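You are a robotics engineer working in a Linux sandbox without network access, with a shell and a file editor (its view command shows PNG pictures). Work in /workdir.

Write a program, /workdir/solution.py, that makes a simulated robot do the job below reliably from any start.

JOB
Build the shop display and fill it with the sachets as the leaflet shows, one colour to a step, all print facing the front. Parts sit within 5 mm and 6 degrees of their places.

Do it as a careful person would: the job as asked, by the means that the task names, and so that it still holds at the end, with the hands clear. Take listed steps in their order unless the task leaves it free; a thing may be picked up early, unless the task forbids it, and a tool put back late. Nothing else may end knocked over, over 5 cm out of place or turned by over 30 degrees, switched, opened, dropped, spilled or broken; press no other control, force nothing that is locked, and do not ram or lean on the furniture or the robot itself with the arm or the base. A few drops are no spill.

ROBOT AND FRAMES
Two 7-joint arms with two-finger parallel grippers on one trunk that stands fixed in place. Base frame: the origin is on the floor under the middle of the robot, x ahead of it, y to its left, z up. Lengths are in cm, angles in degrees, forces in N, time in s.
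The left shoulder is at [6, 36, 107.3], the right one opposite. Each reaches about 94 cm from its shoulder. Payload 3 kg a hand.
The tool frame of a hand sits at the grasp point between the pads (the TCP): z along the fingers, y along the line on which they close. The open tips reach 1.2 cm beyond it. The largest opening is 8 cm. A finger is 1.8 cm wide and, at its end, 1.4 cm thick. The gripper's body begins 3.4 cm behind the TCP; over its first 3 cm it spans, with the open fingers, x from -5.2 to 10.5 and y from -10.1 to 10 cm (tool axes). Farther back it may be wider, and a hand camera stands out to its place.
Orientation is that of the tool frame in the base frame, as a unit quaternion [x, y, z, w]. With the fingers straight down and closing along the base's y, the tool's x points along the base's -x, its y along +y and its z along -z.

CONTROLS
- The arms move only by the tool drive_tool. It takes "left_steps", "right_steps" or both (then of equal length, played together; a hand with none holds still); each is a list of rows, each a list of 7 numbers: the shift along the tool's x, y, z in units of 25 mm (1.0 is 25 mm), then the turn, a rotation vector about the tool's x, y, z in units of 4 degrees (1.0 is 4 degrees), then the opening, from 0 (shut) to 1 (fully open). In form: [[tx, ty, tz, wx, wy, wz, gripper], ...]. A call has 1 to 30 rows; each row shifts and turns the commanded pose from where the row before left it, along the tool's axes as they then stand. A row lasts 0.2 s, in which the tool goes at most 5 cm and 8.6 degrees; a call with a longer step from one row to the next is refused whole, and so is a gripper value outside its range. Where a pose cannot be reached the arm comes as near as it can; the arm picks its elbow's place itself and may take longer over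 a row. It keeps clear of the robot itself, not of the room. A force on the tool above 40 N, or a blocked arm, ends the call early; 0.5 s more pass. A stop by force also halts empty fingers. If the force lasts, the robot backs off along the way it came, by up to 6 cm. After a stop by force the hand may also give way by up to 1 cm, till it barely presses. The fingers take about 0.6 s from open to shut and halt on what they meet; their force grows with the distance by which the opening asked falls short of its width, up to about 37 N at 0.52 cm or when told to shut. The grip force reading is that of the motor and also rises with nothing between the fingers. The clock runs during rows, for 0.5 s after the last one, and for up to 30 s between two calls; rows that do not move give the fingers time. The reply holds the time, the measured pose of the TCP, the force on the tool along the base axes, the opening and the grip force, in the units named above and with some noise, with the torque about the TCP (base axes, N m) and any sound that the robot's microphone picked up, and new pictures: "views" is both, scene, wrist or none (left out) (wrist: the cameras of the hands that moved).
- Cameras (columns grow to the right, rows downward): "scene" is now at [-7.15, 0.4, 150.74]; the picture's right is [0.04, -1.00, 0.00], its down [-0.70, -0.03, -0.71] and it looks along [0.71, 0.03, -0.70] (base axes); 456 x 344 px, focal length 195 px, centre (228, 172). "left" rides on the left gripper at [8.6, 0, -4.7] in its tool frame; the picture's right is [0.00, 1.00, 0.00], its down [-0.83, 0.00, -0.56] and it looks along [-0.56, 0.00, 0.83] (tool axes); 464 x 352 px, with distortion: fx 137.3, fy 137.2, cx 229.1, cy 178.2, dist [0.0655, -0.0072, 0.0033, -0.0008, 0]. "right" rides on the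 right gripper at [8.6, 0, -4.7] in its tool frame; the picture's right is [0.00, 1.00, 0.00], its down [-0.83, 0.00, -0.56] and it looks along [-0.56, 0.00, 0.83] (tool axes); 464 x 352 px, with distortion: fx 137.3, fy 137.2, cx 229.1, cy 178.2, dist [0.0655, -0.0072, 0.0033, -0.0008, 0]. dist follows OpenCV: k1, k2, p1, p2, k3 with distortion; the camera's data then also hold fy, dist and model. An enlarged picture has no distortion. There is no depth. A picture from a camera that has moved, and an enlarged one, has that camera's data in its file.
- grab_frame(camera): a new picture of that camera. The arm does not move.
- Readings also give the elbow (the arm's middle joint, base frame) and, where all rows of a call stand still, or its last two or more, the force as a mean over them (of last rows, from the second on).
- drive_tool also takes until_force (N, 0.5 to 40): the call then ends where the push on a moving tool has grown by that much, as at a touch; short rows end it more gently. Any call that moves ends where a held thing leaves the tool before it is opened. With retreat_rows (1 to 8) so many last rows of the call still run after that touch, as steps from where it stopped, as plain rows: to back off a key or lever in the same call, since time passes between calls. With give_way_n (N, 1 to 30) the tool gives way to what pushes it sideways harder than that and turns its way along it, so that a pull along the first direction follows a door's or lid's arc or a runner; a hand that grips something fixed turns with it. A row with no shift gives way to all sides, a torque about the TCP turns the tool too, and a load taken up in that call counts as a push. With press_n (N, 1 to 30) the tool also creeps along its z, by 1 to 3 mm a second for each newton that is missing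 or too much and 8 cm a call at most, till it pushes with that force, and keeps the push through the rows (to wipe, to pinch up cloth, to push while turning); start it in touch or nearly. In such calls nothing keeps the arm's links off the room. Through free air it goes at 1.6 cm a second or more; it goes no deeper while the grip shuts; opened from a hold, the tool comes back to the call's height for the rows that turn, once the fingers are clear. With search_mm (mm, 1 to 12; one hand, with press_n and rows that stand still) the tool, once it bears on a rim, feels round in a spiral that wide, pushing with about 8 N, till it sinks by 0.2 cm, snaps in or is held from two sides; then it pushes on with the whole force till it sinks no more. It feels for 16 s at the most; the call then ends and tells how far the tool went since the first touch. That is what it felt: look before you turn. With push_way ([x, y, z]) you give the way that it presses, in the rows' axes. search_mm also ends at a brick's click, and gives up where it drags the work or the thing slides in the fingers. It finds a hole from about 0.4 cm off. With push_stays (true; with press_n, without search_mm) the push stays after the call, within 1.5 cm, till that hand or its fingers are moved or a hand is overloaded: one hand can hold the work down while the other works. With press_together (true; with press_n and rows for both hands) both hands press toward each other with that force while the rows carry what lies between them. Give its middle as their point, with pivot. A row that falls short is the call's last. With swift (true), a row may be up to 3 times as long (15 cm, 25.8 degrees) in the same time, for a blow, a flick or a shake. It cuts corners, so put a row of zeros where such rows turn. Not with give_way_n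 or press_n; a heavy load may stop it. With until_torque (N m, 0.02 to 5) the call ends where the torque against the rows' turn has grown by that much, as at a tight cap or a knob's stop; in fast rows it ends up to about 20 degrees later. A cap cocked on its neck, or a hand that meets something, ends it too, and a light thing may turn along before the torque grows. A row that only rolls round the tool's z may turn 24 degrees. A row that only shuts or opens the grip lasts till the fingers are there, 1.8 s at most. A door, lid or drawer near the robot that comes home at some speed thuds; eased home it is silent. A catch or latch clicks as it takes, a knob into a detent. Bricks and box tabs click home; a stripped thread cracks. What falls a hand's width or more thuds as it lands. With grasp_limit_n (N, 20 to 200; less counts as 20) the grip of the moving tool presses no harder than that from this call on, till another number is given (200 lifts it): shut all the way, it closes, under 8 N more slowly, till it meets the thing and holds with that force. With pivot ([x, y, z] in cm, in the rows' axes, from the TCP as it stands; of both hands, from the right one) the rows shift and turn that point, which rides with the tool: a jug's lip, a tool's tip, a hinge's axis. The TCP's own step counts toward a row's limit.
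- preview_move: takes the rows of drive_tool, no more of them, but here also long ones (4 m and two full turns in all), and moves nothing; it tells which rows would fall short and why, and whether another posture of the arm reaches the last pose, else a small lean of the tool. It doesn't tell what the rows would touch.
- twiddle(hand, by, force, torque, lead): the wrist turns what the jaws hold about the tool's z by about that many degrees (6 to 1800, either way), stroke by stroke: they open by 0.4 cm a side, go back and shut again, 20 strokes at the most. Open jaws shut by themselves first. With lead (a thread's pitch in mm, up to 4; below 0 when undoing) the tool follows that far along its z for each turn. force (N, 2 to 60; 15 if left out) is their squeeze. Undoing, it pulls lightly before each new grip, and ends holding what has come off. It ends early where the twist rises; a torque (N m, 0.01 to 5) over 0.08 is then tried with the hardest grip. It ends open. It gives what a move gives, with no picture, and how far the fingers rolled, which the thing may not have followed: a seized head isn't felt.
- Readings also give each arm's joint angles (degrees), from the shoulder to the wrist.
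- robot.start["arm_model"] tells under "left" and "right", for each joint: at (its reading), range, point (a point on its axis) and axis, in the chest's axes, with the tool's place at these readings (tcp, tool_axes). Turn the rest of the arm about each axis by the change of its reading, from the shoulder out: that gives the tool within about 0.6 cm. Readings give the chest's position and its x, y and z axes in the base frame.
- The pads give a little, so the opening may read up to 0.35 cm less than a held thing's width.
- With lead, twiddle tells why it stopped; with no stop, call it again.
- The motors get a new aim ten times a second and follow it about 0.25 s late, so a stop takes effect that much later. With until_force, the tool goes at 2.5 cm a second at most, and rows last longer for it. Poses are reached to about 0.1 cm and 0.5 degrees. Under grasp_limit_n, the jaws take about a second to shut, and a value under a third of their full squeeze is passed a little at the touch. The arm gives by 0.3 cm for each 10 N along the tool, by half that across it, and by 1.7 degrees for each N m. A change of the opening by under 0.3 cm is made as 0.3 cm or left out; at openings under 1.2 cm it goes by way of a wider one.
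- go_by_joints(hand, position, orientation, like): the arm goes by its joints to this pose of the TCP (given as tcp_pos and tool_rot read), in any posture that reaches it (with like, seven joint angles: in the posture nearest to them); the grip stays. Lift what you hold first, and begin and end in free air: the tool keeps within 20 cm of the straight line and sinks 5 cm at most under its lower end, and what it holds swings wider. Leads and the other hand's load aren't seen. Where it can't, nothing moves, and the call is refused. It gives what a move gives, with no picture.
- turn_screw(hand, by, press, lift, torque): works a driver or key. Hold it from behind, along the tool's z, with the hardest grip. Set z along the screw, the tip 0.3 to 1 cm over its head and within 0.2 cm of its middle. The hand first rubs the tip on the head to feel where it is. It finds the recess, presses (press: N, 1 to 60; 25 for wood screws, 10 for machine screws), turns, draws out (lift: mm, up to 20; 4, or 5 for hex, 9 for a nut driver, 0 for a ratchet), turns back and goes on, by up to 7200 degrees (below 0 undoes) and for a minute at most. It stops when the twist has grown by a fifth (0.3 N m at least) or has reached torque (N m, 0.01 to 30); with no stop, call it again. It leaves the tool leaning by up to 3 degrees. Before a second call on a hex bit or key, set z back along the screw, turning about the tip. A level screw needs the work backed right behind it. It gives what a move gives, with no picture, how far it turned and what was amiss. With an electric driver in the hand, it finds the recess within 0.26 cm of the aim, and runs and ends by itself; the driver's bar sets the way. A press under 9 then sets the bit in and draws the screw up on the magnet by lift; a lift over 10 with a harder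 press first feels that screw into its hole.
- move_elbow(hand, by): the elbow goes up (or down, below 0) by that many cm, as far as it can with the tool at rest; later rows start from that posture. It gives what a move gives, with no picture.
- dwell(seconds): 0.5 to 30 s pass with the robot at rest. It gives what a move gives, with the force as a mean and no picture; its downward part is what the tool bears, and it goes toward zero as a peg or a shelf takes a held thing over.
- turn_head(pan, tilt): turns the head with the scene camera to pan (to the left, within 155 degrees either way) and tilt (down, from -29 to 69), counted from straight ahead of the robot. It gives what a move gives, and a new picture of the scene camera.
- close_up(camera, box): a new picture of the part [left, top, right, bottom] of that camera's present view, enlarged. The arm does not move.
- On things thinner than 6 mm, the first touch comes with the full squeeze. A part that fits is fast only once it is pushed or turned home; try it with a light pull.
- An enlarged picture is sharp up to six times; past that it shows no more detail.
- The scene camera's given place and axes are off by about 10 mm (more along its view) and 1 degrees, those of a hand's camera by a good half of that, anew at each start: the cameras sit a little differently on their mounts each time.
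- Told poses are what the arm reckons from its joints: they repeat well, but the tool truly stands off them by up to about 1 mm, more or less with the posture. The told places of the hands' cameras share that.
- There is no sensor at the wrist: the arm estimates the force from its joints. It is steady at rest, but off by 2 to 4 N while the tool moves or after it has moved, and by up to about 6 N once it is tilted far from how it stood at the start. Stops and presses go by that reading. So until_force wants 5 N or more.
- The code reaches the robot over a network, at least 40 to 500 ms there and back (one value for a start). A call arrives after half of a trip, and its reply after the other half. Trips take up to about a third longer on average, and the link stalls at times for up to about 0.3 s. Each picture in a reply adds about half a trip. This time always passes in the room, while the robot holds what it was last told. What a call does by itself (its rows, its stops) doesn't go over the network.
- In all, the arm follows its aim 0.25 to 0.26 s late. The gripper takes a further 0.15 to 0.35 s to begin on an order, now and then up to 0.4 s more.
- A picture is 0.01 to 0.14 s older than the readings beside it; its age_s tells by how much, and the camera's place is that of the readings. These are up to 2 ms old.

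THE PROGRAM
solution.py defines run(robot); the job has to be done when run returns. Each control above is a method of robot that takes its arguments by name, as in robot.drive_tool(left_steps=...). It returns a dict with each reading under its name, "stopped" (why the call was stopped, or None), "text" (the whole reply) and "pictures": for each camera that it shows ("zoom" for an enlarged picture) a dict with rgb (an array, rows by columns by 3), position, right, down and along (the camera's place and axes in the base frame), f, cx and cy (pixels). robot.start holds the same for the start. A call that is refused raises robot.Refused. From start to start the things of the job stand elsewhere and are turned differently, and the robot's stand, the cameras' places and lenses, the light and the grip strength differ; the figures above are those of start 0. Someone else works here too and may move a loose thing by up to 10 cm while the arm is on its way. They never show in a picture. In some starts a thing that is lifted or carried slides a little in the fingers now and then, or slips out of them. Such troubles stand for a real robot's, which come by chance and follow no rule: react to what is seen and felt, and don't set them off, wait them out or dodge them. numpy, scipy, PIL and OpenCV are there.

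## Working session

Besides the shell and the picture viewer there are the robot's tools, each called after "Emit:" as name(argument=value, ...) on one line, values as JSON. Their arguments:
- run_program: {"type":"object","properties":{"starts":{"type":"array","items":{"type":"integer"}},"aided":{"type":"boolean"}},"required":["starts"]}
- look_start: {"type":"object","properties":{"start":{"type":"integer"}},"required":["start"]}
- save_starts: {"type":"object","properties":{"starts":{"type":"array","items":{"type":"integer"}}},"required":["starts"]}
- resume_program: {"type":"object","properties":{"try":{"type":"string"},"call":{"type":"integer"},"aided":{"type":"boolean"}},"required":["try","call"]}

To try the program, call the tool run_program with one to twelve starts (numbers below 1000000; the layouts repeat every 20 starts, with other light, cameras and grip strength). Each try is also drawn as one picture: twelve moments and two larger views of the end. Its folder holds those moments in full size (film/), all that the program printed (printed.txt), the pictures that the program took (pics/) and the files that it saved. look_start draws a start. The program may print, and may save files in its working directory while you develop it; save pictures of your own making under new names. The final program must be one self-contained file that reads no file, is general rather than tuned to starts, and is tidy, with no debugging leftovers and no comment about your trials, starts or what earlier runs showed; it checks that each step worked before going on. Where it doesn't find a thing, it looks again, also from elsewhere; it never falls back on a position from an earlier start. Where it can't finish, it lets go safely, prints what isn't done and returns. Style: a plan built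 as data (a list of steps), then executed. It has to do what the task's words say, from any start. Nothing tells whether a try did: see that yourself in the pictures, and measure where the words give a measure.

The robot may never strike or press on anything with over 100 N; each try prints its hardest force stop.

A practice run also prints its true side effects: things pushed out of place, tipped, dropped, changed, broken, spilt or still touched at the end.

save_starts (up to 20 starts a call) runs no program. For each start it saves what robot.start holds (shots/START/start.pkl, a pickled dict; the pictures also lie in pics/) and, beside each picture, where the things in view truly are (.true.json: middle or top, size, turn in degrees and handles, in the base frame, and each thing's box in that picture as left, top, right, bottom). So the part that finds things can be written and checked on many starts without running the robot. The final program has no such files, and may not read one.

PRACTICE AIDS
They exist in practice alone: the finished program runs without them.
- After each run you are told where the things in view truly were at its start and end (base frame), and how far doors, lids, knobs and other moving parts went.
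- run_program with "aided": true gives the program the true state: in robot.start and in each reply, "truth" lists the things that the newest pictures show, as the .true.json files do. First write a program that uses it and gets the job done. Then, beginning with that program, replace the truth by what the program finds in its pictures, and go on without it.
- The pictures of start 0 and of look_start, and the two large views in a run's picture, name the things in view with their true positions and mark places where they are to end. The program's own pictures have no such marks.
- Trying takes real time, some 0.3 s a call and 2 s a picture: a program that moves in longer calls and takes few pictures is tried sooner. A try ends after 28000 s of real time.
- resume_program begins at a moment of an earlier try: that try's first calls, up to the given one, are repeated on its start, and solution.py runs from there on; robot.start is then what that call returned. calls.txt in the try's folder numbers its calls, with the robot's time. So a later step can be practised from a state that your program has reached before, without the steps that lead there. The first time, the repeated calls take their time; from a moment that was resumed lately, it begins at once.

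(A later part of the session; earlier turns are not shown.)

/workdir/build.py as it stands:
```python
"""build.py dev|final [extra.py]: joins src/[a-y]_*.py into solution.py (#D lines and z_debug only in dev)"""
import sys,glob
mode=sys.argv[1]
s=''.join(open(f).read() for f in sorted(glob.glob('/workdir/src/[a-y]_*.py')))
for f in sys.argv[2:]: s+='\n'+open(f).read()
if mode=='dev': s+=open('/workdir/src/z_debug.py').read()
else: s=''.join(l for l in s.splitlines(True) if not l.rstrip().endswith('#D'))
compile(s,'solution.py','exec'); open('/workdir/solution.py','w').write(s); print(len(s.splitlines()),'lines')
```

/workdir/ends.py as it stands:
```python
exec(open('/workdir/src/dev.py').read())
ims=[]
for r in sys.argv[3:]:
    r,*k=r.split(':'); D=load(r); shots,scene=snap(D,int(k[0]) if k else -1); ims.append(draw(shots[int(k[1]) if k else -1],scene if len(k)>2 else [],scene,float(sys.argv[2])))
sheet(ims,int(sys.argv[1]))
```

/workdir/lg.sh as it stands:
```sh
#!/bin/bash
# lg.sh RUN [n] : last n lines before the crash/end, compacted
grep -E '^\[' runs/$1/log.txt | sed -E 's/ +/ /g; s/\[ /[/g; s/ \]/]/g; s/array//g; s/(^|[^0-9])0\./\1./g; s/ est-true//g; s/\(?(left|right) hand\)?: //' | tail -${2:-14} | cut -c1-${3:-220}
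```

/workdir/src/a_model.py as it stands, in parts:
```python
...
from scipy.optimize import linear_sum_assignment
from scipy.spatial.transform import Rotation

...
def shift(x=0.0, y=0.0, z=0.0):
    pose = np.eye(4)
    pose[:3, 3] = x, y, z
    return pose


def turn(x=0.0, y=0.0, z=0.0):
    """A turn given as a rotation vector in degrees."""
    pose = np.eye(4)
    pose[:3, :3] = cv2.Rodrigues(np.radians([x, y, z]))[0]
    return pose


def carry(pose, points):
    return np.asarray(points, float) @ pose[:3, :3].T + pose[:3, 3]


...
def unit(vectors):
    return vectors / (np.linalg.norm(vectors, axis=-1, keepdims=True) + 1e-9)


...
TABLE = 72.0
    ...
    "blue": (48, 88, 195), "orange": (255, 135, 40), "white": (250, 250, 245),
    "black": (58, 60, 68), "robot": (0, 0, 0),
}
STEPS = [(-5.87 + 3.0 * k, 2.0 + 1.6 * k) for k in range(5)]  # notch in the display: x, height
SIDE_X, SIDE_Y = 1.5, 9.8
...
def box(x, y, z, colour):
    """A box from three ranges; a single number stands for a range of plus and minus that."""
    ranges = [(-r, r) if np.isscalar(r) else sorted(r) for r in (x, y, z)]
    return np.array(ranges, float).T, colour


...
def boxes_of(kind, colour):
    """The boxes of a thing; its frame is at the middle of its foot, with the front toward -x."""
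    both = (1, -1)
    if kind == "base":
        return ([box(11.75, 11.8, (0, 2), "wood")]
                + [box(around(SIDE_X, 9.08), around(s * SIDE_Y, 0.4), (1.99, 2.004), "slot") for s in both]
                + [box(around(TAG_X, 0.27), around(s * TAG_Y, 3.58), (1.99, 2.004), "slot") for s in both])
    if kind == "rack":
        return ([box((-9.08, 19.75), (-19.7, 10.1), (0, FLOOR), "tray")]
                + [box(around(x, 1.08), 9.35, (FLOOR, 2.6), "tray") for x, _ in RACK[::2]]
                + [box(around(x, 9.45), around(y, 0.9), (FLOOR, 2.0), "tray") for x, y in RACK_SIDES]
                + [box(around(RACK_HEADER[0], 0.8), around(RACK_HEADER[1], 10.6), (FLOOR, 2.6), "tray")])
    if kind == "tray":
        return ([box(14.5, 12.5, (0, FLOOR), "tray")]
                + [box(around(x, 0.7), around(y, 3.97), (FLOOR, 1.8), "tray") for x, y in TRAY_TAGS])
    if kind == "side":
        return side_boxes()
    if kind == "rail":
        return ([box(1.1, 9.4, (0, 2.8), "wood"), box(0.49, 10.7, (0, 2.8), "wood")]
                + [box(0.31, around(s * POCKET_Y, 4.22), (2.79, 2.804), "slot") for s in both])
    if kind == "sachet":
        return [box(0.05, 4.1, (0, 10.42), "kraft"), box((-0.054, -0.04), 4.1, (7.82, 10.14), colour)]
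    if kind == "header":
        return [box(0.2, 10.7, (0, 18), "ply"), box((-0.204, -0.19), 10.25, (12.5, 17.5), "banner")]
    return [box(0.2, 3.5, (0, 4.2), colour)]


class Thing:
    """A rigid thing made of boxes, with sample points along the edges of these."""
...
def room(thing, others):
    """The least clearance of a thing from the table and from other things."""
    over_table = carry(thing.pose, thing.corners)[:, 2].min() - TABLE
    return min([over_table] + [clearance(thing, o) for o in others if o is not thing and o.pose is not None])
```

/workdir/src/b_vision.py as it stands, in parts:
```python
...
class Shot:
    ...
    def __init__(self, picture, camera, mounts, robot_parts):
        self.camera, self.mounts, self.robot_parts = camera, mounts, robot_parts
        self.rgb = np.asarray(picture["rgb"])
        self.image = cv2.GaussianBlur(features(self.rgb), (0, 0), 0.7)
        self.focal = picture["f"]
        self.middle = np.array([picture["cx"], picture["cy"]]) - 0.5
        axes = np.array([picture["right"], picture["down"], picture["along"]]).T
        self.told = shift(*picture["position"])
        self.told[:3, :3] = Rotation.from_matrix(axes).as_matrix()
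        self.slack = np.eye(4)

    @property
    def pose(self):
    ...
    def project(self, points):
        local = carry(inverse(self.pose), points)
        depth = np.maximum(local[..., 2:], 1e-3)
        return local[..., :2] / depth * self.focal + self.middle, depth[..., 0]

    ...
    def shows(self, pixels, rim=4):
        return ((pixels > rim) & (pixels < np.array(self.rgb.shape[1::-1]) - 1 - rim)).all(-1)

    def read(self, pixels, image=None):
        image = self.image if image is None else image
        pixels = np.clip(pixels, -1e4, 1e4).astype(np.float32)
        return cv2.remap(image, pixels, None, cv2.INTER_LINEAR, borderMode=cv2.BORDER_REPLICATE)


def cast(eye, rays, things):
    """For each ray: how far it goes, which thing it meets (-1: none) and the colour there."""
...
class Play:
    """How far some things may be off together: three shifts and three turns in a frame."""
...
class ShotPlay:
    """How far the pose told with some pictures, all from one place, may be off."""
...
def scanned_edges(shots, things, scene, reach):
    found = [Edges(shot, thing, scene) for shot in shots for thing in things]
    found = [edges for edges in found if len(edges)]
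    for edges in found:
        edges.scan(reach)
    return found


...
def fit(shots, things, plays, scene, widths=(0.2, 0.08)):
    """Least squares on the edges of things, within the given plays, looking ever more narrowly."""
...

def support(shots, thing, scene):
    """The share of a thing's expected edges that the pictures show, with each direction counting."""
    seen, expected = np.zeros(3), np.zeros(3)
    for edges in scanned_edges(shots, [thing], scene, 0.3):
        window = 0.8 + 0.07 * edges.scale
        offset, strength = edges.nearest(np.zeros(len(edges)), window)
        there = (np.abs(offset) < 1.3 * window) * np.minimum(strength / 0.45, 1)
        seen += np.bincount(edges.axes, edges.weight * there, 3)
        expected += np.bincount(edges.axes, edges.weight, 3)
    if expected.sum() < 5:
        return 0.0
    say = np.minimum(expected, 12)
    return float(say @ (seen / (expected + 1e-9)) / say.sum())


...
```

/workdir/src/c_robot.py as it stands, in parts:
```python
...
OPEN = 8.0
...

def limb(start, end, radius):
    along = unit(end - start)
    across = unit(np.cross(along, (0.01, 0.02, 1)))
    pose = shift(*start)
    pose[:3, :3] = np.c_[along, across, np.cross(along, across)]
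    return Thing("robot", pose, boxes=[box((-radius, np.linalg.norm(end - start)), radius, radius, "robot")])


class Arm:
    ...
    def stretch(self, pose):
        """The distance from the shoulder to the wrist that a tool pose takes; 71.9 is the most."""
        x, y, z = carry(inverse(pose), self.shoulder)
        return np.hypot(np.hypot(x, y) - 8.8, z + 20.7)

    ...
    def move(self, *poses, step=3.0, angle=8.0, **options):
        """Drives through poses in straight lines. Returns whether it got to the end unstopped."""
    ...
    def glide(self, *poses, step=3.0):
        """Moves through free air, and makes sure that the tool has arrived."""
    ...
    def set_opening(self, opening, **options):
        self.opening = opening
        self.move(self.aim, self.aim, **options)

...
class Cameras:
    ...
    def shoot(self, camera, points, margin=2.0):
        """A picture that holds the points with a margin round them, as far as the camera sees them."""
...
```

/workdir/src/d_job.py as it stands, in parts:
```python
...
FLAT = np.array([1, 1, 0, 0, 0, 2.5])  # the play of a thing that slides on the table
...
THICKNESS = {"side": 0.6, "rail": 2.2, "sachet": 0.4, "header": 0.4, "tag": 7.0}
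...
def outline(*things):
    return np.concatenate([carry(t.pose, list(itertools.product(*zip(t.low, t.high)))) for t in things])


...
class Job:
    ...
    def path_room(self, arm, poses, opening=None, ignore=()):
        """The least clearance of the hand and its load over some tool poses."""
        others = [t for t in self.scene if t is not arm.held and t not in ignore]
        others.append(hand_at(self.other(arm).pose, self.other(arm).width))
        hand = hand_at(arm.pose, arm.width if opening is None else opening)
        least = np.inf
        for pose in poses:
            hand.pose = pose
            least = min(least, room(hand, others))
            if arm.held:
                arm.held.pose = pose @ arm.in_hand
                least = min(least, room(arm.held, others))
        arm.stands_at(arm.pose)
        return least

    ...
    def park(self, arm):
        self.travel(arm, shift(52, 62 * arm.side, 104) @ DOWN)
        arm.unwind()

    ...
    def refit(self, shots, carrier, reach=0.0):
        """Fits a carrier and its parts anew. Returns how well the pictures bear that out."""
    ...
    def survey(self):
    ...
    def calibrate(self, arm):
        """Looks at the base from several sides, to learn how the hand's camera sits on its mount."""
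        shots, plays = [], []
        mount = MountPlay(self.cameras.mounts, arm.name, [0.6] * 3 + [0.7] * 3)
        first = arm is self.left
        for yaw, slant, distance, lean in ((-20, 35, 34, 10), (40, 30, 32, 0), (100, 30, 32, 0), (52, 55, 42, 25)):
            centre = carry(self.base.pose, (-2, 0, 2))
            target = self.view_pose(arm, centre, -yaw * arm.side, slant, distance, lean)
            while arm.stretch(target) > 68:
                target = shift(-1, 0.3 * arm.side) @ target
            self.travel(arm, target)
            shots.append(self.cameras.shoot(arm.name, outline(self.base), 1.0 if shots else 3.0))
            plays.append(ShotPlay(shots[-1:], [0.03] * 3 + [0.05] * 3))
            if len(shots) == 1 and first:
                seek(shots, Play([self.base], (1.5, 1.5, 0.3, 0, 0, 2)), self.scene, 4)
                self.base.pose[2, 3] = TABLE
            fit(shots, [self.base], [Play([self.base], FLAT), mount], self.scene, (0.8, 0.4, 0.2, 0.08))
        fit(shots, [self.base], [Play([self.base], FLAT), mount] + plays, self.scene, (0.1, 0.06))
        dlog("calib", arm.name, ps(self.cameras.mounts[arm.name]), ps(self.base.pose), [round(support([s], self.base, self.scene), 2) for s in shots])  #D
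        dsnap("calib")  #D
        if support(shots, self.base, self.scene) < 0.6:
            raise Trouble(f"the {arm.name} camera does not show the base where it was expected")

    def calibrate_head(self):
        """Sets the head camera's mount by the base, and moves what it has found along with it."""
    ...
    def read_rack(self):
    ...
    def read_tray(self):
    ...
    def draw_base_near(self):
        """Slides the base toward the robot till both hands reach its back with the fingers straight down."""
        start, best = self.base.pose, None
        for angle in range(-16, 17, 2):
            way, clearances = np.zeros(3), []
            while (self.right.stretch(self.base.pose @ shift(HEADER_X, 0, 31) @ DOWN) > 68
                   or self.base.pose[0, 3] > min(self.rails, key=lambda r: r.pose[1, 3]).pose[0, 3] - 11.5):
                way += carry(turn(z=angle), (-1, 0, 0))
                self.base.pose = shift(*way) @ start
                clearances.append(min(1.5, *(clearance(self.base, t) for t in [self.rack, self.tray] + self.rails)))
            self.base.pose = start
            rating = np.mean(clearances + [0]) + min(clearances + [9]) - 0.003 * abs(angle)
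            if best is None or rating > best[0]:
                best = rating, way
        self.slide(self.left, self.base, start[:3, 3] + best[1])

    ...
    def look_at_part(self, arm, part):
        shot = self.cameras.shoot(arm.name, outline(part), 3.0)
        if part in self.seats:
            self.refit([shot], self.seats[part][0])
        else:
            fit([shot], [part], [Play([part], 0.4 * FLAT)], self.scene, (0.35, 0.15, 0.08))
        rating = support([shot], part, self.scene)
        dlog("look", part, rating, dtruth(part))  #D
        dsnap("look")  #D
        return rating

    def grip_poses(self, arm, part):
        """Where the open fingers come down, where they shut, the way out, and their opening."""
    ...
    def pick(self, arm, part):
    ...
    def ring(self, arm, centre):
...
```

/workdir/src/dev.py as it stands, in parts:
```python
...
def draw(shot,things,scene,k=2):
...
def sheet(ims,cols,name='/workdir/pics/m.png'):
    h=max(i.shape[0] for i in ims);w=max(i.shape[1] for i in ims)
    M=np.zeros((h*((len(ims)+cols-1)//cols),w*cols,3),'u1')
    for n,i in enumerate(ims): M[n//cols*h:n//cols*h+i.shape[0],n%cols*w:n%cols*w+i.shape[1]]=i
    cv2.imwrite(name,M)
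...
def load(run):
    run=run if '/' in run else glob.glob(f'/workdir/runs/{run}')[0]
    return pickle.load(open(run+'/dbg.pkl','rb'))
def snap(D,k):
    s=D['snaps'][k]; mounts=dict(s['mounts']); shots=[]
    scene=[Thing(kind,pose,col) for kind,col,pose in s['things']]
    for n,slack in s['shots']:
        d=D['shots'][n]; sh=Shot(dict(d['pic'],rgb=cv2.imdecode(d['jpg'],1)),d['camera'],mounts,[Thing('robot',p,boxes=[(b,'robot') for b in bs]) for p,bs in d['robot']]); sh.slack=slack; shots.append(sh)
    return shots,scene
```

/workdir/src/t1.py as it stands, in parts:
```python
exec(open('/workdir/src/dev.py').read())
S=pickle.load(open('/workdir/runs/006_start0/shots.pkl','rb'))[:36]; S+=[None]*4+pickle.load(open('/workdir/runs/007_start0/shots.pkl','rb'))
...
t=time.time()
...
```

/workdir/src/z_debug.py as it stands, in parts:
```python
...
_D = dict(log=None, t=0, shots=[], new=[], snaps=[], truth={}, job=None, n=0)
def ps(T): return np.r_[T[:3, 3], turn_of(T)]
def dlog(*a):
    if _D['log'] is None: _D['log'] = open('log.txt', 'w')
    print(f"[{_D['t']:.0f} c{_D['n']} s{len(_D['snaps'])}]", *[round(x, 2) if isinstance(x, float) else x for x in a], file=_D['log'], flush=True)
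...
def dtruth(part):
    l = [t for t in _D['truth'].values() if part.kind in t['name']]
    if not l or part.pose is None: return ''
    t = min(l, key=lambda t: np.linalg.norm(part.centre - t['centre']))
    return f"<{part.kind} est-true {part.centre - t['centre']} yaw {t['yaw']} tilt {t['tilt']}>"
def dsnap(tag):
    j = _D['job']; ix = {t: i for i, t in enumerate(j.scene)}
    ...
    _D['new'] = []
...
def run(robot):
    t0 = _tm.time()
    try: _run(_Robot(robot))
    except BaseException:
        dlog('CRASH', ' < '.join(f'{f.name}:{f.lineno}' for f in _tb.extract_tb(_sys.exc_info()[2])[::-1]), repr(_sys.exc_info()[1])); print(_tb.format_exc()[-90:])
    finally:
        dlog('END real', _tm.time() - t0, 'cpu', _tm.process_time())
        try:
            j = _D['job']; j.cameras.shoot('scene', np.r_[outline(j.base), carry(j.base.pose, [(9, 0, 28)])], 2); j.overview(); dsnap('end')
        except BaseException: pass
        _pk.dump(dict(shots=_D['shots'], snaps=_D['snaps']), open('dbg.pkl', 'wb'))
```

```bash
cd /workdir && python3 - <<'E'
def rep(a,b):
    global s
    assert a in s, a
    s=s.replace(a,b)
p='src/a_model.py'; s=open(p).read()
rep('''"black": (58, 60, 68), "robot": (0, 0, 0),''','''"black": (58, 60, 68), "robot": (12, 12, 12), "finger": (130, 130, 130),''')
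open(p,'w').write(s)
p='src/b_vision.py'; s=open(p).read()
rep('''        self.slack = np.eye(4)
''','''        self.slack = np.eye(4)
        self.subject = None  # set where only one thing is to be fitted to this picture
''')
rep('''for shot in shots for thing in things]''','''for shot in shots for thing in things if shot.subject in (None, thing)]''')
open(p,'w').write(s)
p='src/c_robot.py'; s=open(p).read()
rep('''def limb(start''','''def fingertips(pose, opening):
    """The sharp edges of the rubber pads, as the hand's own camera sees them."""
    half = opening / 2
    tips = Thing("fingertips", pose, boxes=[
        box(0.86, (side * (half + inner), side * (half + outer)), (back, 1.06), colour) for side in (1, -1)
        for inner, outer, back, colour in ((0.25, 1.0, -0.5, "robot"), (1.0, 1.4, -1.5, "finger"))])
    keep = (np.abs(np.abs(tips.points[:, 1]) - half - 0.7) < 0.35) & (tips.points[:, 2] > -0.55)
    tips.points, tips.axes = np.repeat(tips.points[keep], 3, axis=0), np.repeat(tips.axes[keep], 3)
    return tips


def limb(start''')
open(p,'w').write(s)
p='src/d_job.py'; s=open(p).read()
rep('''            plays.append(ShotPlay(shots[-1:], [0.03] * 3 + [0.05] * 3))
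''','''            shots[-1].subject = self.base
            plays.append(ShotPlay(shots[-1:], [0.06] * 3 + [0.08] * 3))
''')
rep('''        fit(shots, [self.base], [Play([self.base], FLAT), mount] + plays, self.scene, (0.1, 0.06))
''','''        close = self.cameras.shoot(arm.name, outline(fingertips(arm.pose, OPEN)), 0.7)
        close.subject, close.robot_parts = fingertips(arm.pose, OPEN), []
        dlog("precalib", ps(self.cameras.mounts[arm.name]), ps(self.base.pose))  #D
        fit(shots + [close], [self.base, close.subject], [Play([self.base], FLAT), mount] + plays, self.scene, (0.3, 0.15, 0.08, 0.05))
''')
rep("for s in shots])  #D\n        dsnap(\"calib\")","for s in shots], support([close], close.subject, []), dtruth(self.base))  #D\n        dsnap(\"calib\")")
rep('''        if arm.held:
            arm.move(over[0], step=1.0)
''','')
rep("            self.refit([shot], self.seats[part][0])\n","            self.refit([shot], self.seats[part][0], 0.6)\n")
open(p,'w').write(s)
p='src/z_debug.py'; s=open(p).read()
rep("snaps=_D['snaps'])","snaps=_D['snaps'], start=_D.get('start') or robot.start)")
open(p,'w').write(s)
E
cat > src/x1.py <<'E'
def run(robot):
    job = Job(robot)
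    job.survey()
    job.calibrate(job.left)
    job.calibrate_head()
    job.read_tray()
    job.park(job.left)
    job.calibrate(job.right)
    job.read_rack()
    job.draw_base_near()
    job.park(job.left)
    rng = np.random.default_rng(int(robot.start['left_tcp_pos'][0] * 100))
    order = [job.sides[0], job.sachets[2], job.sachets[4], job.sachets[0], job.sachets[5], job.sachets[3], job.sachets[1], job.header, job.rails[0], job.tags[int(rng.integers(2))]]
    for part in order:
        arm = job.left if part.kind in ('rail', 'tag') else job.right
        if part.kind == 'rail': job.park(job.right)
        try:
            if part.kind == 'header' and arm.stretch(job.grip_poses(arm, part)[0]) > 70: continue
            job.pick(arm, part)
            end = job.base.pose @ shift(rng.uniform(-6, 6), rng.uniform(-5, 5), {'sachet': 13, 'tag': 4}.get(part.kind, 13)) @ inverse(arm.in_hand)
            top = shift(z=end[2, 3] - arm.aim[2, 3]) @ arm.aim
            path = arm.path([top, end], 2.5)
            k = int(rng.integers(1, min(len(path), 26)))
            rows = arm.rows(path[:k] + [path[k - 1]])
            for r in rows[-2:]: r[-1] = min(1, (THICKNESS[part.kind] + 0.8) / 8)
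            r = robot.drive_tool(**{arm.name + '_steps': rows}); arm.read(r); arm.aim = arm.pose
            dlog('DROP', part, k, len(path), r['stopped'], arm.width)
        except Trouble as e:
            dlog('DROP trouble', e)
            if not arm.held:
                arm.aim = arm.pose; arm.set_opening(max(arm.opening, arm.width + 1, 2) if arm.width < 7 else 8); arm.move(shift(z=10) @ arm.aim); continue
        c = part.centre
        arm.held, part.pose = None, None
        arm.glide(shift(z=max(0, 100 - arm.aim[2, 3])) @ arm.aim)
        job.ring(arm, c)
        _D['snaps'][-1].update(part=job.scene.index(part), centre=c)
E
python3 build.py dev src/x1.py
```

```text
1264 lines
```

Emit:
run_program(starts=[3,9,12,14,4], aided=true)

```text
start 3: the program ran to its end; ended at 274 s after 160 calls; force stops 2, the hardest at 44 N; side effects: none; picture: runs/016_start3/film.png
truly, at the start (base frame, cm): display base middle [72.8, 3.4, 73.0], turned -89.0 degrees; stepped side middle [65.8, -35.1, 79.0], turned -93.0 degrees; stepped side middle [65.6, -39.5, 79.0], turned -93.0 degrees; pocket rail middle [73.3, 41.0, 74.0], turned 0.0 degrees; pocket rail middle [73.3, 36.0, 74.0], turned 0.0 degrees; pocket rail middle [73.3, 31.0, 74.0], turned 0.0 degrees; pocket rail middle [73.3, 26.0, 74.0], turned 0.0 degrees; pocket rail middle [73.3, 21.0, 74.0], turned 0.0 degrees; moringa sachet middle [68.2, -26.3, 77.8], turned -93.0 degrees; moringa sachet middle [61.4, -16.6, 77.8], turned -93.0 degrees; roselle sachet middle [71.8, -26.4, 77.8], turned -93.0 degrees; roselle sachet middle [65.0, -16.7, 77.8], turned -93.0 degrees; lemongrass sachet middle [57.8, -16.4, 77.8], turned -93.0 degrees; lemongrass sachet middle [64.6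, -26.1, 77.8], turned -93.0 degrees; blue pea sachet middle [61.0, -25.9, 77.8], turned -93.0 degrees; blue pea sachet middle [72.2, -17.0, 77.8], turned -93.0 degrees
truly, at the end (base frame, cm): display base middle [60.0, 2.8, 73.0], turned -89.0 degrees; stepped side middle [73.6, -25.6, 80.0], turned 177.0 degrees; stepped side middle [65.6, -39.5, 79.0], turned -93.0 degrees; pocket rail middle [73.3, 41.0, 74.0], turned 0.0 degrees; pocket rail middle [73.3, 36.0, 74.0], turned 0.0 degrees; pocket rail middle [73.3, 31.0, 74.0], turned 0.0 degrees; pocket rail middle [73.3, 26.0, 74.0], turned 0.0 degrees; pocket rail middle [73.3, 21.0, 74.0], turned 0.0 degrees; moringa sachet middle [68.9, -26.3, 77.8], turned -93.0 degrees; moringa sachet middle [62.1, -16.6, 77.8], turned -93.0 degrees; roselle sachet middle [71.5, -26.4, 77.8], turned -93.0 degrees; roselle sachet middle [65.7, -16.8, 77.8], turned -93.0 degrees; lemongrass sachet middle [58.5, -16.4, 77.8], turned -93.0 degrees; lemongrass sachet middle [65.1, -26.1, 77.8], turned -93.0 degrees; blue pea sachet middle [52.4, -7.0, 74.2], turned -92.0 degrees; blue pea sachet middle [71.9, -17.1, 77.8], turned -93.0 degrees
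                           ~~~~^^^^^^^^
TypeError: 'NoneType' object is not subscriptable

start 9: the program ran to its end; ended at 291 s after 176 calls; force stops 0; side effects: none; picture: runs/016_start9/film.png
truly, at the start (base frame, cm): display base middle [66.3, 3.7, 73.0], turned -87.0 degrees; stepped side middle [61.6, -35.9, 79.0], turned -86.0 degrees; stepped side middle [62.0, -40.3, 79.0], turned -86.0 degrees; pocket rail middle [68.8, 40.3, 74.0], turned 0.0 degrees; pocket rail middle [68.8, 35.3, 74.0], turned 0.0 degrees; pocket rail middle [68.8, 30.3, 74.0], turned 0.0 degrees; pocket rail middle [68.8, 25.3, 74.0], turned 0.0 degrees; pocket rail middle [68.8, 20.3, 74.0], turned 0.0 degrees; moringa sachet middle [63.0, -26.9, 77.8], turned -86.0 degrees; moringa sachet middle [55.2, -18.1, 77.8], turned -86.0 degrees; roselle sachet middle [66.6, -26.7, 77.8], turned -86.0 degrees; roselle sachet middle [58.8, -17.8, 77.8], turned -86.0 degrees; lemongrass sachet middle [51.6, -18.3, 77.8], turned -86.0 degrees; lemongrass sachet middle [59.4, -27.2, 77.8], turned -86.0 degrees; blue pea sachet middle [55.9, -27.4, 77.8], turned -86.0 degrees; blue pea sachet middle [66.0, -17.3, 77.8], turned -86.0 degrees
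truly, at the end (base frame, cm): display base middle [56.7, 1.9, 73.0], turned -86.0 degrees; stepped side middle [58.8, -22.1, 83.4], turned 4.0 degrees; stepped side middle [62.0, -40.3, 79.0], turned -86.0 degrees; pocket rail middle [68.8, 40.3, 74.0], turned 0.0 degrees; pocket rail middle [68.8, 35.3, 74.0], turned 0.0 degrees; pocket rail middle [68.8, 30.3, 74.0], turned 0.0 degrees; pocket rail middle [68.8, 25.3, 74.0], turned 0.0 degrees; pocket rail middle [68.8, 20.3, 74.0], turned 0.0 degrees; moringa sachet middle [62.9, -26.9, 77.8], turned -86.0 degrees; moringa sachet middle [64.6, -2.5, 74.2], turned -86.0 degrees; roselle sachet middle [66.5, -26.7, 77.8], turned -86.0 degrees; roselle sachet middle [58.2, -18.1, 79.0], turned -84.0 degrees; lemongrass sachet middle [59.8, -5.7, 74.6], turned -87.0 degrees; lemongrass sachet middle [59.3, -27.2, 77.8], turned -86.0 degrees; blue pea sachet middle [55.7, -27.4, 77.8], turned -86.0 degrees; blue pea sachet middle [65.8, -17.3, 77.8], turned -86.0 degrees
                           ~~~~^^^^^^^^
TypeError: 'NoneType' object is not subscriptable

start 12: the program ran to its end; ended at 374 s after 224 calls; force stops 0; side effects: none; picture: runs/016_start12/film.png
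truly, at the start (base frame, cm): display base middle [65.0, -6.8, 73.0], turned -87.0 degrees; stepped side middle [61.3, -45.3, 79.0], turned -90.0 degrees; stepped side middle [61.3, -49.7, 79.0], turned -90.0 degrees; pocket rail middle [67.9, 30.9, 74.0], turned 2.0 degrees; pocket rail middle [68.0, 25.9, 74.0], turned 2.0 degrees; pocket rail middle [68.2, 20.9, 74.0], turned 2.0 degrees; pocket rail middle [68.4, 15.9, 74.0], turned 2.0 degrees; pocket rail middle [68.6, 10.9, 74.0], turned 2.0 degrees; moringa sachet middle [63.3, -36.4, 77.8], turned -90.0 degrees; moringa sachet middle [56.1, -27.0, 77.8], turned -90.0 degrees; roselle sachet middle [66.9, -36.4, 77.8], turned -90.0 degrees; roselle sachet middle [59.7, -27.0, 77.8], turned -90.0 degrees; lemongrass sachet middle [52.5, -27.0, 77.8], turned -90.0 degrees; lemongrass sachet middle [59.7, -36.4, 77.8], turned -90.0 degrees; blue pea sachet middle [56.1, -36.4, 77.8], turned -90.0 degrees; blue pea sachet middle [66.9, -27.0, 77.8], turned -90.0 degrees
truly, at the end (base frame, cm): display base middle [57.3, -7.1, 73.0], turned -88.0 degrees; stepped side middle [57.2, -11.5, 74.3], turned -29.0 degrees; stepped side middle [61.3, -49.7, 79.0], turned -90.0 degrees; pocket rail middle [67.9, 30.9, 74.0], turned 2.0 degrees; pocket rail middle [68.0, 25.9, 74.0], turned 2.0 degrees; pocket rail middle [68.2, 20.9, 74.0], turned 2.0 degrees; pocket rail middle [68.4, 15.9, 74.0], turned 2.0 degrees; pocket rail middle [68.6, 10.9, 74.0], turned 2.0 degrees; moringa sachet middle [63.3, -36.4, 77.8], turned -90.0 degrees; moringa sachet middle [55.9, -27.0, 77.8], turned -90.0 degrees; roselle sachet middle [66.9, -36.4, 77.8], turned -90.0 degrees; roselle sachet middle [60.1, -27.0, 77.8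], turned -89.0 degrees; lemongrass sachet middle [68.0, -8.7, 74.4], turned -87.0 degrees; lemongrass sachet middle [59.6, -36.4, 77.8], turned -90.0 degrees; blue pea sachet middle [55.8, -11.7, 79.7], turned -88.0 degrees; blue pea sachet middle [66.9, -27.0, 77.8], turned -90.0 degrees
                           ~~~~^^^^^^^^
TypeError: 'NoneType' object is not subscriptable

start 14: the program ran to its end; ended at 245 s after 154 calls; force stops 2, the hardest at 59 N; side effects: none; picture: runs/016_start14/film.png
truly, at the start (base frame, cm): display base middle [68.6, 8.1, 73.0], turned -96.0 degrees; stepped side middle [65.3, -30.4, 79.0], turned -91.0 degrees; stepped side middle [65.2, -34.8, 79.0], turned -91.0 degrees; pocket rail middle [72.8, 45.2, 74.0], turned -1.0 degrees; pocket rail middle [72.7, 40.2, 74.0], turned -1.0 degrees; pocket rail middle [72.7, 35.2, 74.0], turned -1.0 degrees; pocket rail middle [69.9, 29.5, 74.0], turned -4.0 degrees; pocket rail middle [72.6, 25.2, 74.0], turned -1.0 degrees; moringa sachet middle [67.5, -21.6, 77.8], turned -91.0 degrees; moringa sachet middle [60.5, -12.0, 77.8], turned -91.0 degrees; roselle sachet middle [71.1, -21.7, 77.8], turned -91.0 degrees; roselle sachet middle [64.1, -12.1, 77.8], turned -91.0 degrees; lemongrass sachet middle [56.9, -11.9, 77.8], turned -91.0 degrees; lemongrass sachet middle [63.9, -21.5, 77.8], turned -91.0 degrees; blue pea sachet middle [60.3, -21.4, 77.8], turned -91.0 degrees; blue pea sachet middle [71.3, -12.3, 77.8], turned -91.0 degrees
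truly, at the end (base frame, cm): display base middle [57.9, 8.0, 73.0], turned -96.0 degrees; stepped side middle [64.8, -19.2, 83.4], turned 177.0 degrees; stepped side middle [65.2, -34.8, 79.0], turned -91.0 degrees; pocket rail middle [72.8, 45.2, 74.0], turned -1.0 degrees; pocket rail middle [72.7, 40.2, 74.0], turned -1.0 degrees; pocket rail middle [72.7, 35.2, 74.0], turned -1.0 degrees; pocket rail middle [69.9, 29.5, 74.0], turned -4.0 degrees; pocket rail middle [72.6, 25.2, 74.0], turned -1.0 degrees; moringa sachet middle [67.3, -21.6, 77.8], turned -91.0 degrees; moringa sachet middle [60.7, -12.1, 77.8], turned -90.0 degrees; roselle sachet middle [71.0, -21.6, 77.8], turned -91.0 degrees; roselle sachet middle [63.9, -12.2, 77.8], turned -91.0 degrees; lemongrass sachet middle [57.7, -12.1, 77.8], turned -91.0 degrees; lemongrass sachet middle [63.7, -21.5, 77.8], turned -91.0 degrees; blue pea sachet middle [60.5, -23.3, 78.1], turned -92.0 degrees; blue pea sachet middle [72.0, -12.3, 77.8], turned -91.0 degrees
                           ~~~~^^^^^^^^
TypeError: 'NoneType' object is not subscriptable

start 4: the program ran to its end; ended at 347 s after 207 calls; force stops 0; side effects: none; picture: runs/016_start4/film.png
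truly, at the start (base frame, cm): display base middle [64.6, -2.1, 73.0], turned -85.0 degrees; stepped side middle [61.3, -40.3, 79.0], turned -90.0 degrees; stepped side middle [61.3, -44.7, 79.0], turned -90.0 degrees; pocket rail middle [68.4, 35.3, 74.0], turned -4.0 degrees; pocket rail middle [68.1, 30.3, 74.0], turned -4.0 degrees; pocket rail middle [67.8, 25.3, 74.0], turned -4.0 degrees; pocket rail middle [67.5, 20.3, 74.0], turned -4.0 degrees; pocket rail middle [67.2, 15.3, 74.0], turned -4.0 degrees; moringa sachet middle [63.3, -31.4, 77.8], turned -90.0 degrees; moringa sachet middle [56.1, -22.0, 77.8], turned -90.0 degrees; roselle sachet middle [66.9, -31.4, 77.8], turned -90.0 degrees; roselle sachet middle [59.7, -22.0, 77.8], turned -90.0 degrees; lemongrass sachet middle [52.5, -22.0, 77.8], turned -90.0 degrees; lemongrass sachet middle [59.7, -31.4, 77.8], turned -90.0 degrees; blue pea sachet middle [56.1, -31.4, 77.8], turned -90.0 degrees; blue pea sachet middle [66.9, -22.0, 77.8], turned -90.0 degrees
truly, at the end (base frame, cm): display base middle [55.9, -2.7, 73.0], turned -86.0 degrees; stepped side middle [69.2, -29.5, 80.5], turned 180.0 degrees; stepped side middle [61.4, -44.7, 79.0], turned -90.0 degrees; pocket rail middle [68.4, 35.3, 74.0], turned -4.0 degrees; pocket rail middle [68.1, 30.3, 74.0], turned -4.0 degrees; pocket rail middle [67.8, 25.3, 74.0], turned -4.0 degrees; pocket rail middle [67.5, 20.3, 74.0], turned -4.0 degrees; pocket rail middle [67.2, 15.3, 74.0], turned -4.0 degrees; moringa sachet middle [63.4, -31.4, 77.8], turned -90.0 degrees; moringa sachet middle [57.0, -21.8, 77.8], turned -90.0 degrees; roselle sachet middle [66.9, -31.4, 77.8], turned -90.0 degrees; roselle sachet middle [59.8,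 -22.0, 77.8], turned -90.0 degrees; lemongrass sachet middle [52.3, -16.8, 78.2], turned -80.0 degrees; lemongrass sachet middle [59.2, -8.1, 74.2], turned -69.0 degrees; blue pea sachet middle [56.9, -21.5, 79.8], turned -90.0 degrees; blue pea sachet middle [66.9, -22.1, 77.8], turned -90.0 degrees
                           ~~~~^^^^^^^^
TypeError: 'NoneType' object is not subscriptable
```

```bash
cd /workdir; for s in 3 9 12 14 4; do ./lg.sh 016_start$s 900 | grep -E "DROP" | cut -d' ' -f5- | sed 's/the fingers//; s/trouble//' | cut -c1-90 | tr '\n' '|'; echo; done; for s in 3 4 9; do ./lg.sh 016_start$s 900 | grep calib | cut -d' ' -f4- | sed 's/ yaw.*//'; done; python3 ends.py 3 1.1 016_start{3,9,12,14,4}:-2:6
```

```text
side 12 19 None 1.38| the right hand met something on its way| the right hand met something on its way|  met something over the yellow sachet|  met something over the yellow sachet|blue sachet 11 15 None 1.17|orange sachet 13 16 None 1.17|header 10 20 None 1.17|
side 9 22 None 1.37|green sachet 11 12 None 1.22|red sachet 3 11 None 1.18|yellow sachet 9 14 None 1.15|  met something over the yellow sachet|  met something over the blue sachet|  met something over the orange sachet|header 9 18 None 1.18|
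side 16 23 None 1.39|green sachet 3 12 None 1.18|red sachet 2 12 None 1.18|yellow sachet 12 14 None 1.2|yellow sachet 3 14 None 1.18|blue sachet 14 17 None 1.2|orange sachet 15 18 None 1.18|header 12 17 stopped in row 4 the held thing left the tool; the commanded pose is now the |
side 13 20 None 1.39| the right hand met something on its way| the right hand met something on its way|  met something over the yellow sachet|yellow sachet 2 18 None 1.18|blue sachet 5 17 None 1.18|  met something over the orange sachet|header 12 17 None 1.18|
side 12 20 None 1.4|green sachet 3 11 None 1.21|  met something over the red sachet|yellow sachet 7 13 None 1.18|yellow sachet 13 17 None 1.21|blue sachet 8 17 None 1.18|orange sachet 11 17 None 1.18|header 8 16 None 1.18|
precalib [.08 -.16 1.05 . .39 .61] [72.79 3.43 72. . . 1.4]
calib left [.29 -.02 1.09 .16 .07 .7] [72.79 3.4 72. . . 1.17] [.91, .91, .99, .96] .73 <base [-.01 -. .]
precalib [-.62 .4 .39 -.1 .71 .61] [72.71 3.49 72. . . 1.42]
calib right [-.76 .53 .42 .06 .92 .63] [72.75 3.51 72. . . 1.49] [.97, .91, .99, .98] .8 <base [-.05 .11 .]
precalib [-.29 .62 -.27 . .29 -.51] [64.66 -2.05 72. . . 5.18]
calib left [-.01 .67 -.33 . -.09 -.51] [64.69 -2.08 72. . . 5.02] [1.0, .78, .88, .93] .78 <base [.09 .02 .]
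precalib [.35 -.28 -.15 -.59 .1 .39] [64.68 -2.04 72. . . 4.26]
calib right [.18 -.23 -.22 -.53 .31 .35] [64.69 -2.05 72. . . 4.34] [.99, .87, .99, .99] .88 <base [.09 .05 .]
precalib [-.29 -.45 1.35 .49 -.03 -.06] [66.23 3.51 72. . . 3.05]
calib left [-.27 -.46 1.36 .43 -.06 -.14] [66.26 3.51 72. . . 3.08] [1.0, .77, .87, .94] .92 <base [-.04 -.19 .]
precalib [-.38 .12 -.39 -.94 -.09 .01] [66.19 3.62 72. . . 3.97]
calib right [-.32 .36 -.36 -.67 -.17 -.08] [66.24 3.66 72. . . 4.03] [1.0, .85, .99, .96] .92 <base [-.06 -.04 .]
```

View /workdir/pics/m.png

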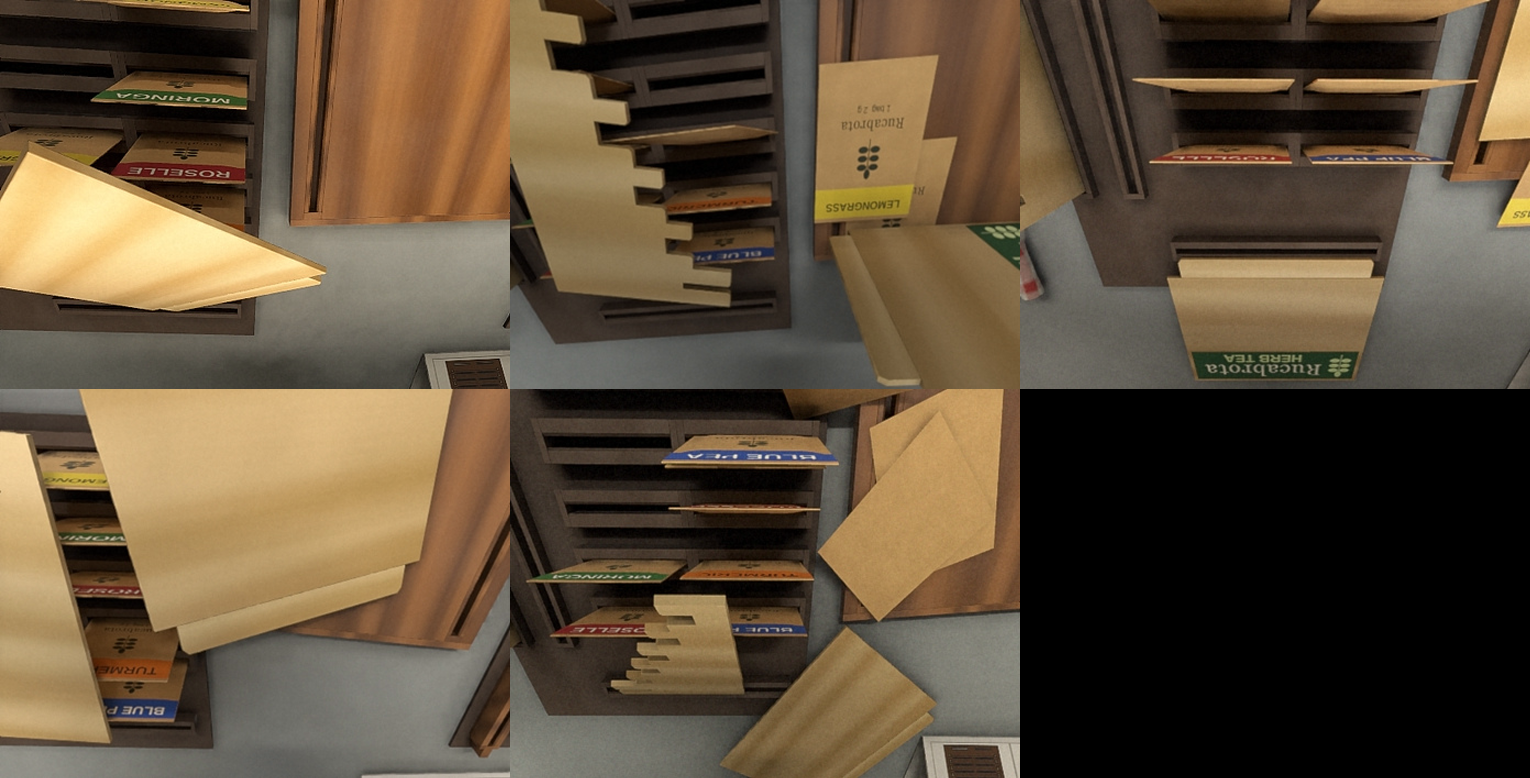

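```bash
cd /workdir && mkdir -p src/old && mv src/x1.py src/meas*.py src/mini.py src/t1.py src/old/ && cat > src/bb_find.py <<'E'


def edge_cloud(shots, centre, radius=24.0):
    """Points in space where several pictures agree on an edge."""
    images = [cv2.GaussianBlur(shot.image, (0, 0), 0.8) for shot in shots]
    lines = [cv2.Canny(np.clip(image * (70, 30, 30) + (-150, 110, 110), 0, 255).astype(np.uint8), 16, 36, L2gradient=True)
             for image in images]
    nearness = [np.exp(-0.5 * cv2.distanceTransform(255 - line, cv2.DIST_L2, 3) ** 2) for line in lines]
    heights, cloud = np.arange(TABLE - 0.3, TABLE + 24, 0.12), []
    for shot, image, line in zip(shots, images, lines):
        pixels = np.argwhere(line)[::2, ::-1].astype(float)
        eye, rays = shot.pose[:3, 3], shot.rays(pixels)
        free = cast(eye, rays, shot.robot_parts)[1] < 0
        pixels, rays = pixels[free], rays[free]
        points = (eye + rays[:, None] * ((heights - eye[2]) / rays[:, 2:])[..., None]).astype(np.float32)
        bright = shot.read(pixels[:, None], cv2.dilate(image, np.ones((5, 5))))
        votes = []
        for other, other_image, near in zip(shots, images, nearness):
            if other is not shot:
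                there = other.project(points)[0]
                unlike = ((other.read(there, cv2.dilate(other_image, np.ones((5, 5)))) - bright) ** 2).sum(2)
                votes.append(other.read(there, near) * other.shows(there) / (1 + unlike / 0.25))
        rating = np.sort(votes, axis=0)[-4:].mean(0)
        best = rating.argmax(1)
        second = np.where(np.abs(heights - heights[best, None]) > 0.8, rating, 0).max(1)
        sure = (rating.max(1) > 0.55) & (rating.max(1) > second + 0.08)
        cloud.append(points[np.arange(len(best)), best][sure])
    cloud = np.concatenate(cloud)
    cloud = cloud[np.linalg.norm((cloud - centre)[:, :2], axis=1) < radius]
    cloud = cloud[KDTree(cloud).query(cloud, [5])[0][:, 0] < 0.35]
    return cloud[np.unique(np.round(cloud / 0.3), axis=0, return_index=True)[1]]


def unexplained(cloud, scene):
    """The points that lie neither on a known part nor on an edge of a known carrier."""
    for thing in scene:
        if thing.pose is not None and len(cloud):
            beyond = np.abs(carry(inverse(thing.pose), cloud)[:, None] - thing.boxes.mean(1)) - np.ptp(thing.boxes, axis=1) / 2
            on_it = (beyond < 0.4).all(2)
            if thing.kind in CARRIERS:
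                on_it &= (beyond > -0.4).sum(2) > 1
            cloud = cloud[~on_it.any(1)]
    return cloud


def poses_in_cloud(cloud, thing, count=14):
    """Likely poses of a thing among points: one of its long edges along a line of them, a face toward more."""
    cell, random, tree = 0.15, np.random.default_rng(0), KDTree(cloud)
    grid = np.stack(np.meshgrid(*(np.arange(a - 1, b + 1, cell) for a, b in zip(thing.low, thing.high)), indexing="ij"), -1)
    credit = np.zeros(grid.shape[:3], np.float32)
    for limits in thing.boxes:
        beyond = np.sort(np.abs(grid - limits.mean(0)) - np.ptp(limits, axis=0) / 2)
        credit = np.maximum(credit, np.exp(-(np.maximum(beyond, 0) ** 2).sum(3) / 0.1)
                            * (0.3 + 0.7 * np.exp(-np.minimum(beyond[..., 1], 0) ** 2 / 0.1)))
    placings = []
    for rotation in Rotation.create_group("O").as_rotvec(degrees=True):
        corners = carry(turn(*rotation), thing.corners)
        low, high = corners.min(0), corners.max(0)
        if high[0] - low[0] > 4 and high[1] - low[1] > 2:
            placings += [shift(-x, -low[1], -high[2]) @ turn(*rotation) for x in np.arange(low[0], high[0], 0.45)]
    to_cells = (np.diag([1 / cell] * 3 + [1]) @ shift(*1 + cell / 2 - thing.low) @ inverse(placings))[:, :3].astype(np.float32)
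    rated = []
    for first, second in cloud[random.integers(len(cloud), size=(2500, 2))]:
        near = cloud[tree.query_ball_point(first, 1.3)]
        if len(near) < 6 or np.linalg.norm(second - first) > 2 * thing.radius:
            continue
        for reach in (1.3, 3.0, 8.0):
            origin = near.mean(0)
            along = np.linalg.eigh(np.cov(near.T))[1][:, 2]
            on_line = (np.linalg.norm(np.cross(cloud - origin, along), axis=1) < 0.3) & (np.abs((cloud - origin) @ along) < 2.5 * reach)
            near = cloud[on_line] if on_line.sum() > 5 else near
        up = np.cross(along, second - origin)
        if np.linalg.norm(up) < 1 or len(near) < 8:
            continue
        frame = shift(*origin)
        frame[:3, :3] = np.c_[along, np.cross(unit(up), along), unit(up)] * ((1, 1, 1) if up[2] > 0 else (-1, 1, -1))
        local = carry(inverse(frame), cloud)
        local = local[(local[:, 1] > -0.6) & (np.abs(local[:, 2] + 1.2) < 1.8) & (np.abs(local[:, :2]) < 2 * thing.radius).all(1)]
        cells = (to_cells[:, :, :3] @ local.T.astype(np.float32) + to_cells[:, :, 3:]).astype(int)
        rating = credit.ravel()[np.ravel_multi_index(tuple(cells.transpose(1, 0, 2)), credit.shape, mode="clip")].sum(1)
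        rated.append((rating.max(), frame @ placings[rating.argmax()]))
    poses = []
    for _, pose in sorted(rated, key=lambda each: -each[0]):
        corners = carry(pose, list(itertools.product(*zip(thing.low, thing.high))))
        if carry(pose, thing.corners)[:, 2].min() > TABLE - 1.2 and all(other.query(corners)[0].max() > 1.2 for _, other in poses):
            poses.append((pose, KDTree(corners)))
        if len(poses) == count:
            break
    return [pose for pose, _ in poses]
E
python3 - <<'E'
def rep(a,b):
    global s
    assert a in s, a
    s=s.replace(a,b)
p='/workdir/src/a_model.py'; s=open(p).read()
rep("from scipy.spatial.transform","from scipy.spatial import KDTree\nfrom scipy.spatial.transform")
rep("STEPS = [",'CARRIERS = ("base", "rack", "tray")\nSTEPS = [')
rep('[box(0.2, 10.7, (0, 18), "ply"), box(','[box(0.2, 10.1, (0, 2), "ply"), box(0.2, 10.7, (2, 18), "ply"),\n                box(')
open(p,'w').write(s)
p='/workdir/src/b_vision.py'; s=open(p).read()
rep('''def support(shots, thing, scene):
    """The share of a thing's expected edges that the pictures show, with each direction counting."""
''','''def tally(shots, thing, scene):
    """How much of a thing's edges the pictures show and how much they should, for each direction."""
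''')
rep('''    if expected.sum() < 5:
''','''    return seen, expected


def support(shots, thing, scene):
    """The share of a thing's expected edges that the pictures show, with each direction counting."""
    seen, expected = tally(shots, thing, scene)
    if expected.sum() < 5:
''')
open(p,'w').write(s)
E
cat > tfind.py <<'E'
exec(open('/workdir/src/dev.py').read())
import os,multiprocessing as mp
cv2.setNumThreads(1)
def one(r):
    D=load(r); known={}; out=[]
    for k,sn in enumerate(D['snaps']):
        if sn['tag']!='ring': continue
        shots,scene=snap(D,k); shots=shots[-7:]
        n=sn.get('part') or [i for i,t in enumerate(scene) if t.pose is None][0]
        for i,p in known.items(): scene[i].pose=p
        part=scene[n]; c=sn.get('centre',np.array([68,28,74.])); t0=time.time()
        full=edge_cloud(shots,c); cloud=unexplained(full,scene); t1=time.time()
        cands=poses_in_cloud(cloud,part) if len(cloud)>10 else []; t2=time.time(); res=[]
        for j,p in enumerate(cands):
            part.pose=p; fit(shots[::2],[part],[Play([part],(1,1,1,6,6,6),p@shift(*part.middle))],scene,(.5,.25,.1))
            se,ex=tally(shots,part,scene); res.append((se.sum()-0.8*(ex-se).sum(),j,support(shots,part,scene),room(part,scene),part.pose))
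        res.sort(key=lambda x:-x[0]); part.pose=known[n]=res[0][-1] if res else None
        tr=[t for t in sn['truth'] if part.kind in t['name']]
        d=min([np.linalg.norm(part.centre-t['centre']) for t in tr]+[99]) if res else 99
        im=draw(shots[6],[part],scene,1)
        for q in shots[6].project(cloud)[0].astype(int): cv2.circle(im,tuple(q),1,(255,80,0),-1)
        cv2.putText(im,f'{r[9:]}:{k} {part}',(5,20),0,.7,(0,0,255),2)
        out.append((f"{r[9:]}:{k} {part} n={len(cloud)} d={d:.1f} "+' '.join(f'({a:.0f} #{j} {s:.2f} {m:.1f})' for a,j,s,m,_ in res[:2])+f' t {t1-t0:.0f} {t2-t1:.0f} {time.time()-t2:.0f}',cv2.resize(im,None,fx=.7,fy=.7,interpolation=cv2.INTER_AREA)))
    return out
o=sum(mp.Pool(6).map(one,sys.argv[1:]),[])
print('\n'.join(t for t,_ in o)); sheet([i for _,i in o],6)
E
nproc; export OMP_NUM_THREADS=1 OPENBLAS_NUM_THREADS=1; time python3 tfind.py 016_start{3,9,12,14,4} 014_start9
```

```text
2multiprocessing.pool.RemoteTraceback: 
"""
Traceback (most recent call last):
  File "/workdir/tfind.py", line 12, in one
    full=edge_cloud(shots,c); cloud=unexplained(full,scene); t1=time.time()
         ^^^^^^^^^^
NameError: name 'edge_cloud' is not defined
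"""

The above exception was the direct cause of the following exception:

Traceback (most recent call last):
  File "/workdir/tfind.py", line 25, in <module>
    o=sum(mp.Pool(6).map(one,sys.argv[1:]),[])
          ~~~~~~~~~~~~~~^^^^^^^^^^^^^^^^^^
NameError: name 'edge_cloud' is not defined

real	0m0.504s
user	0m0.464s
sys	0m0.151s
```

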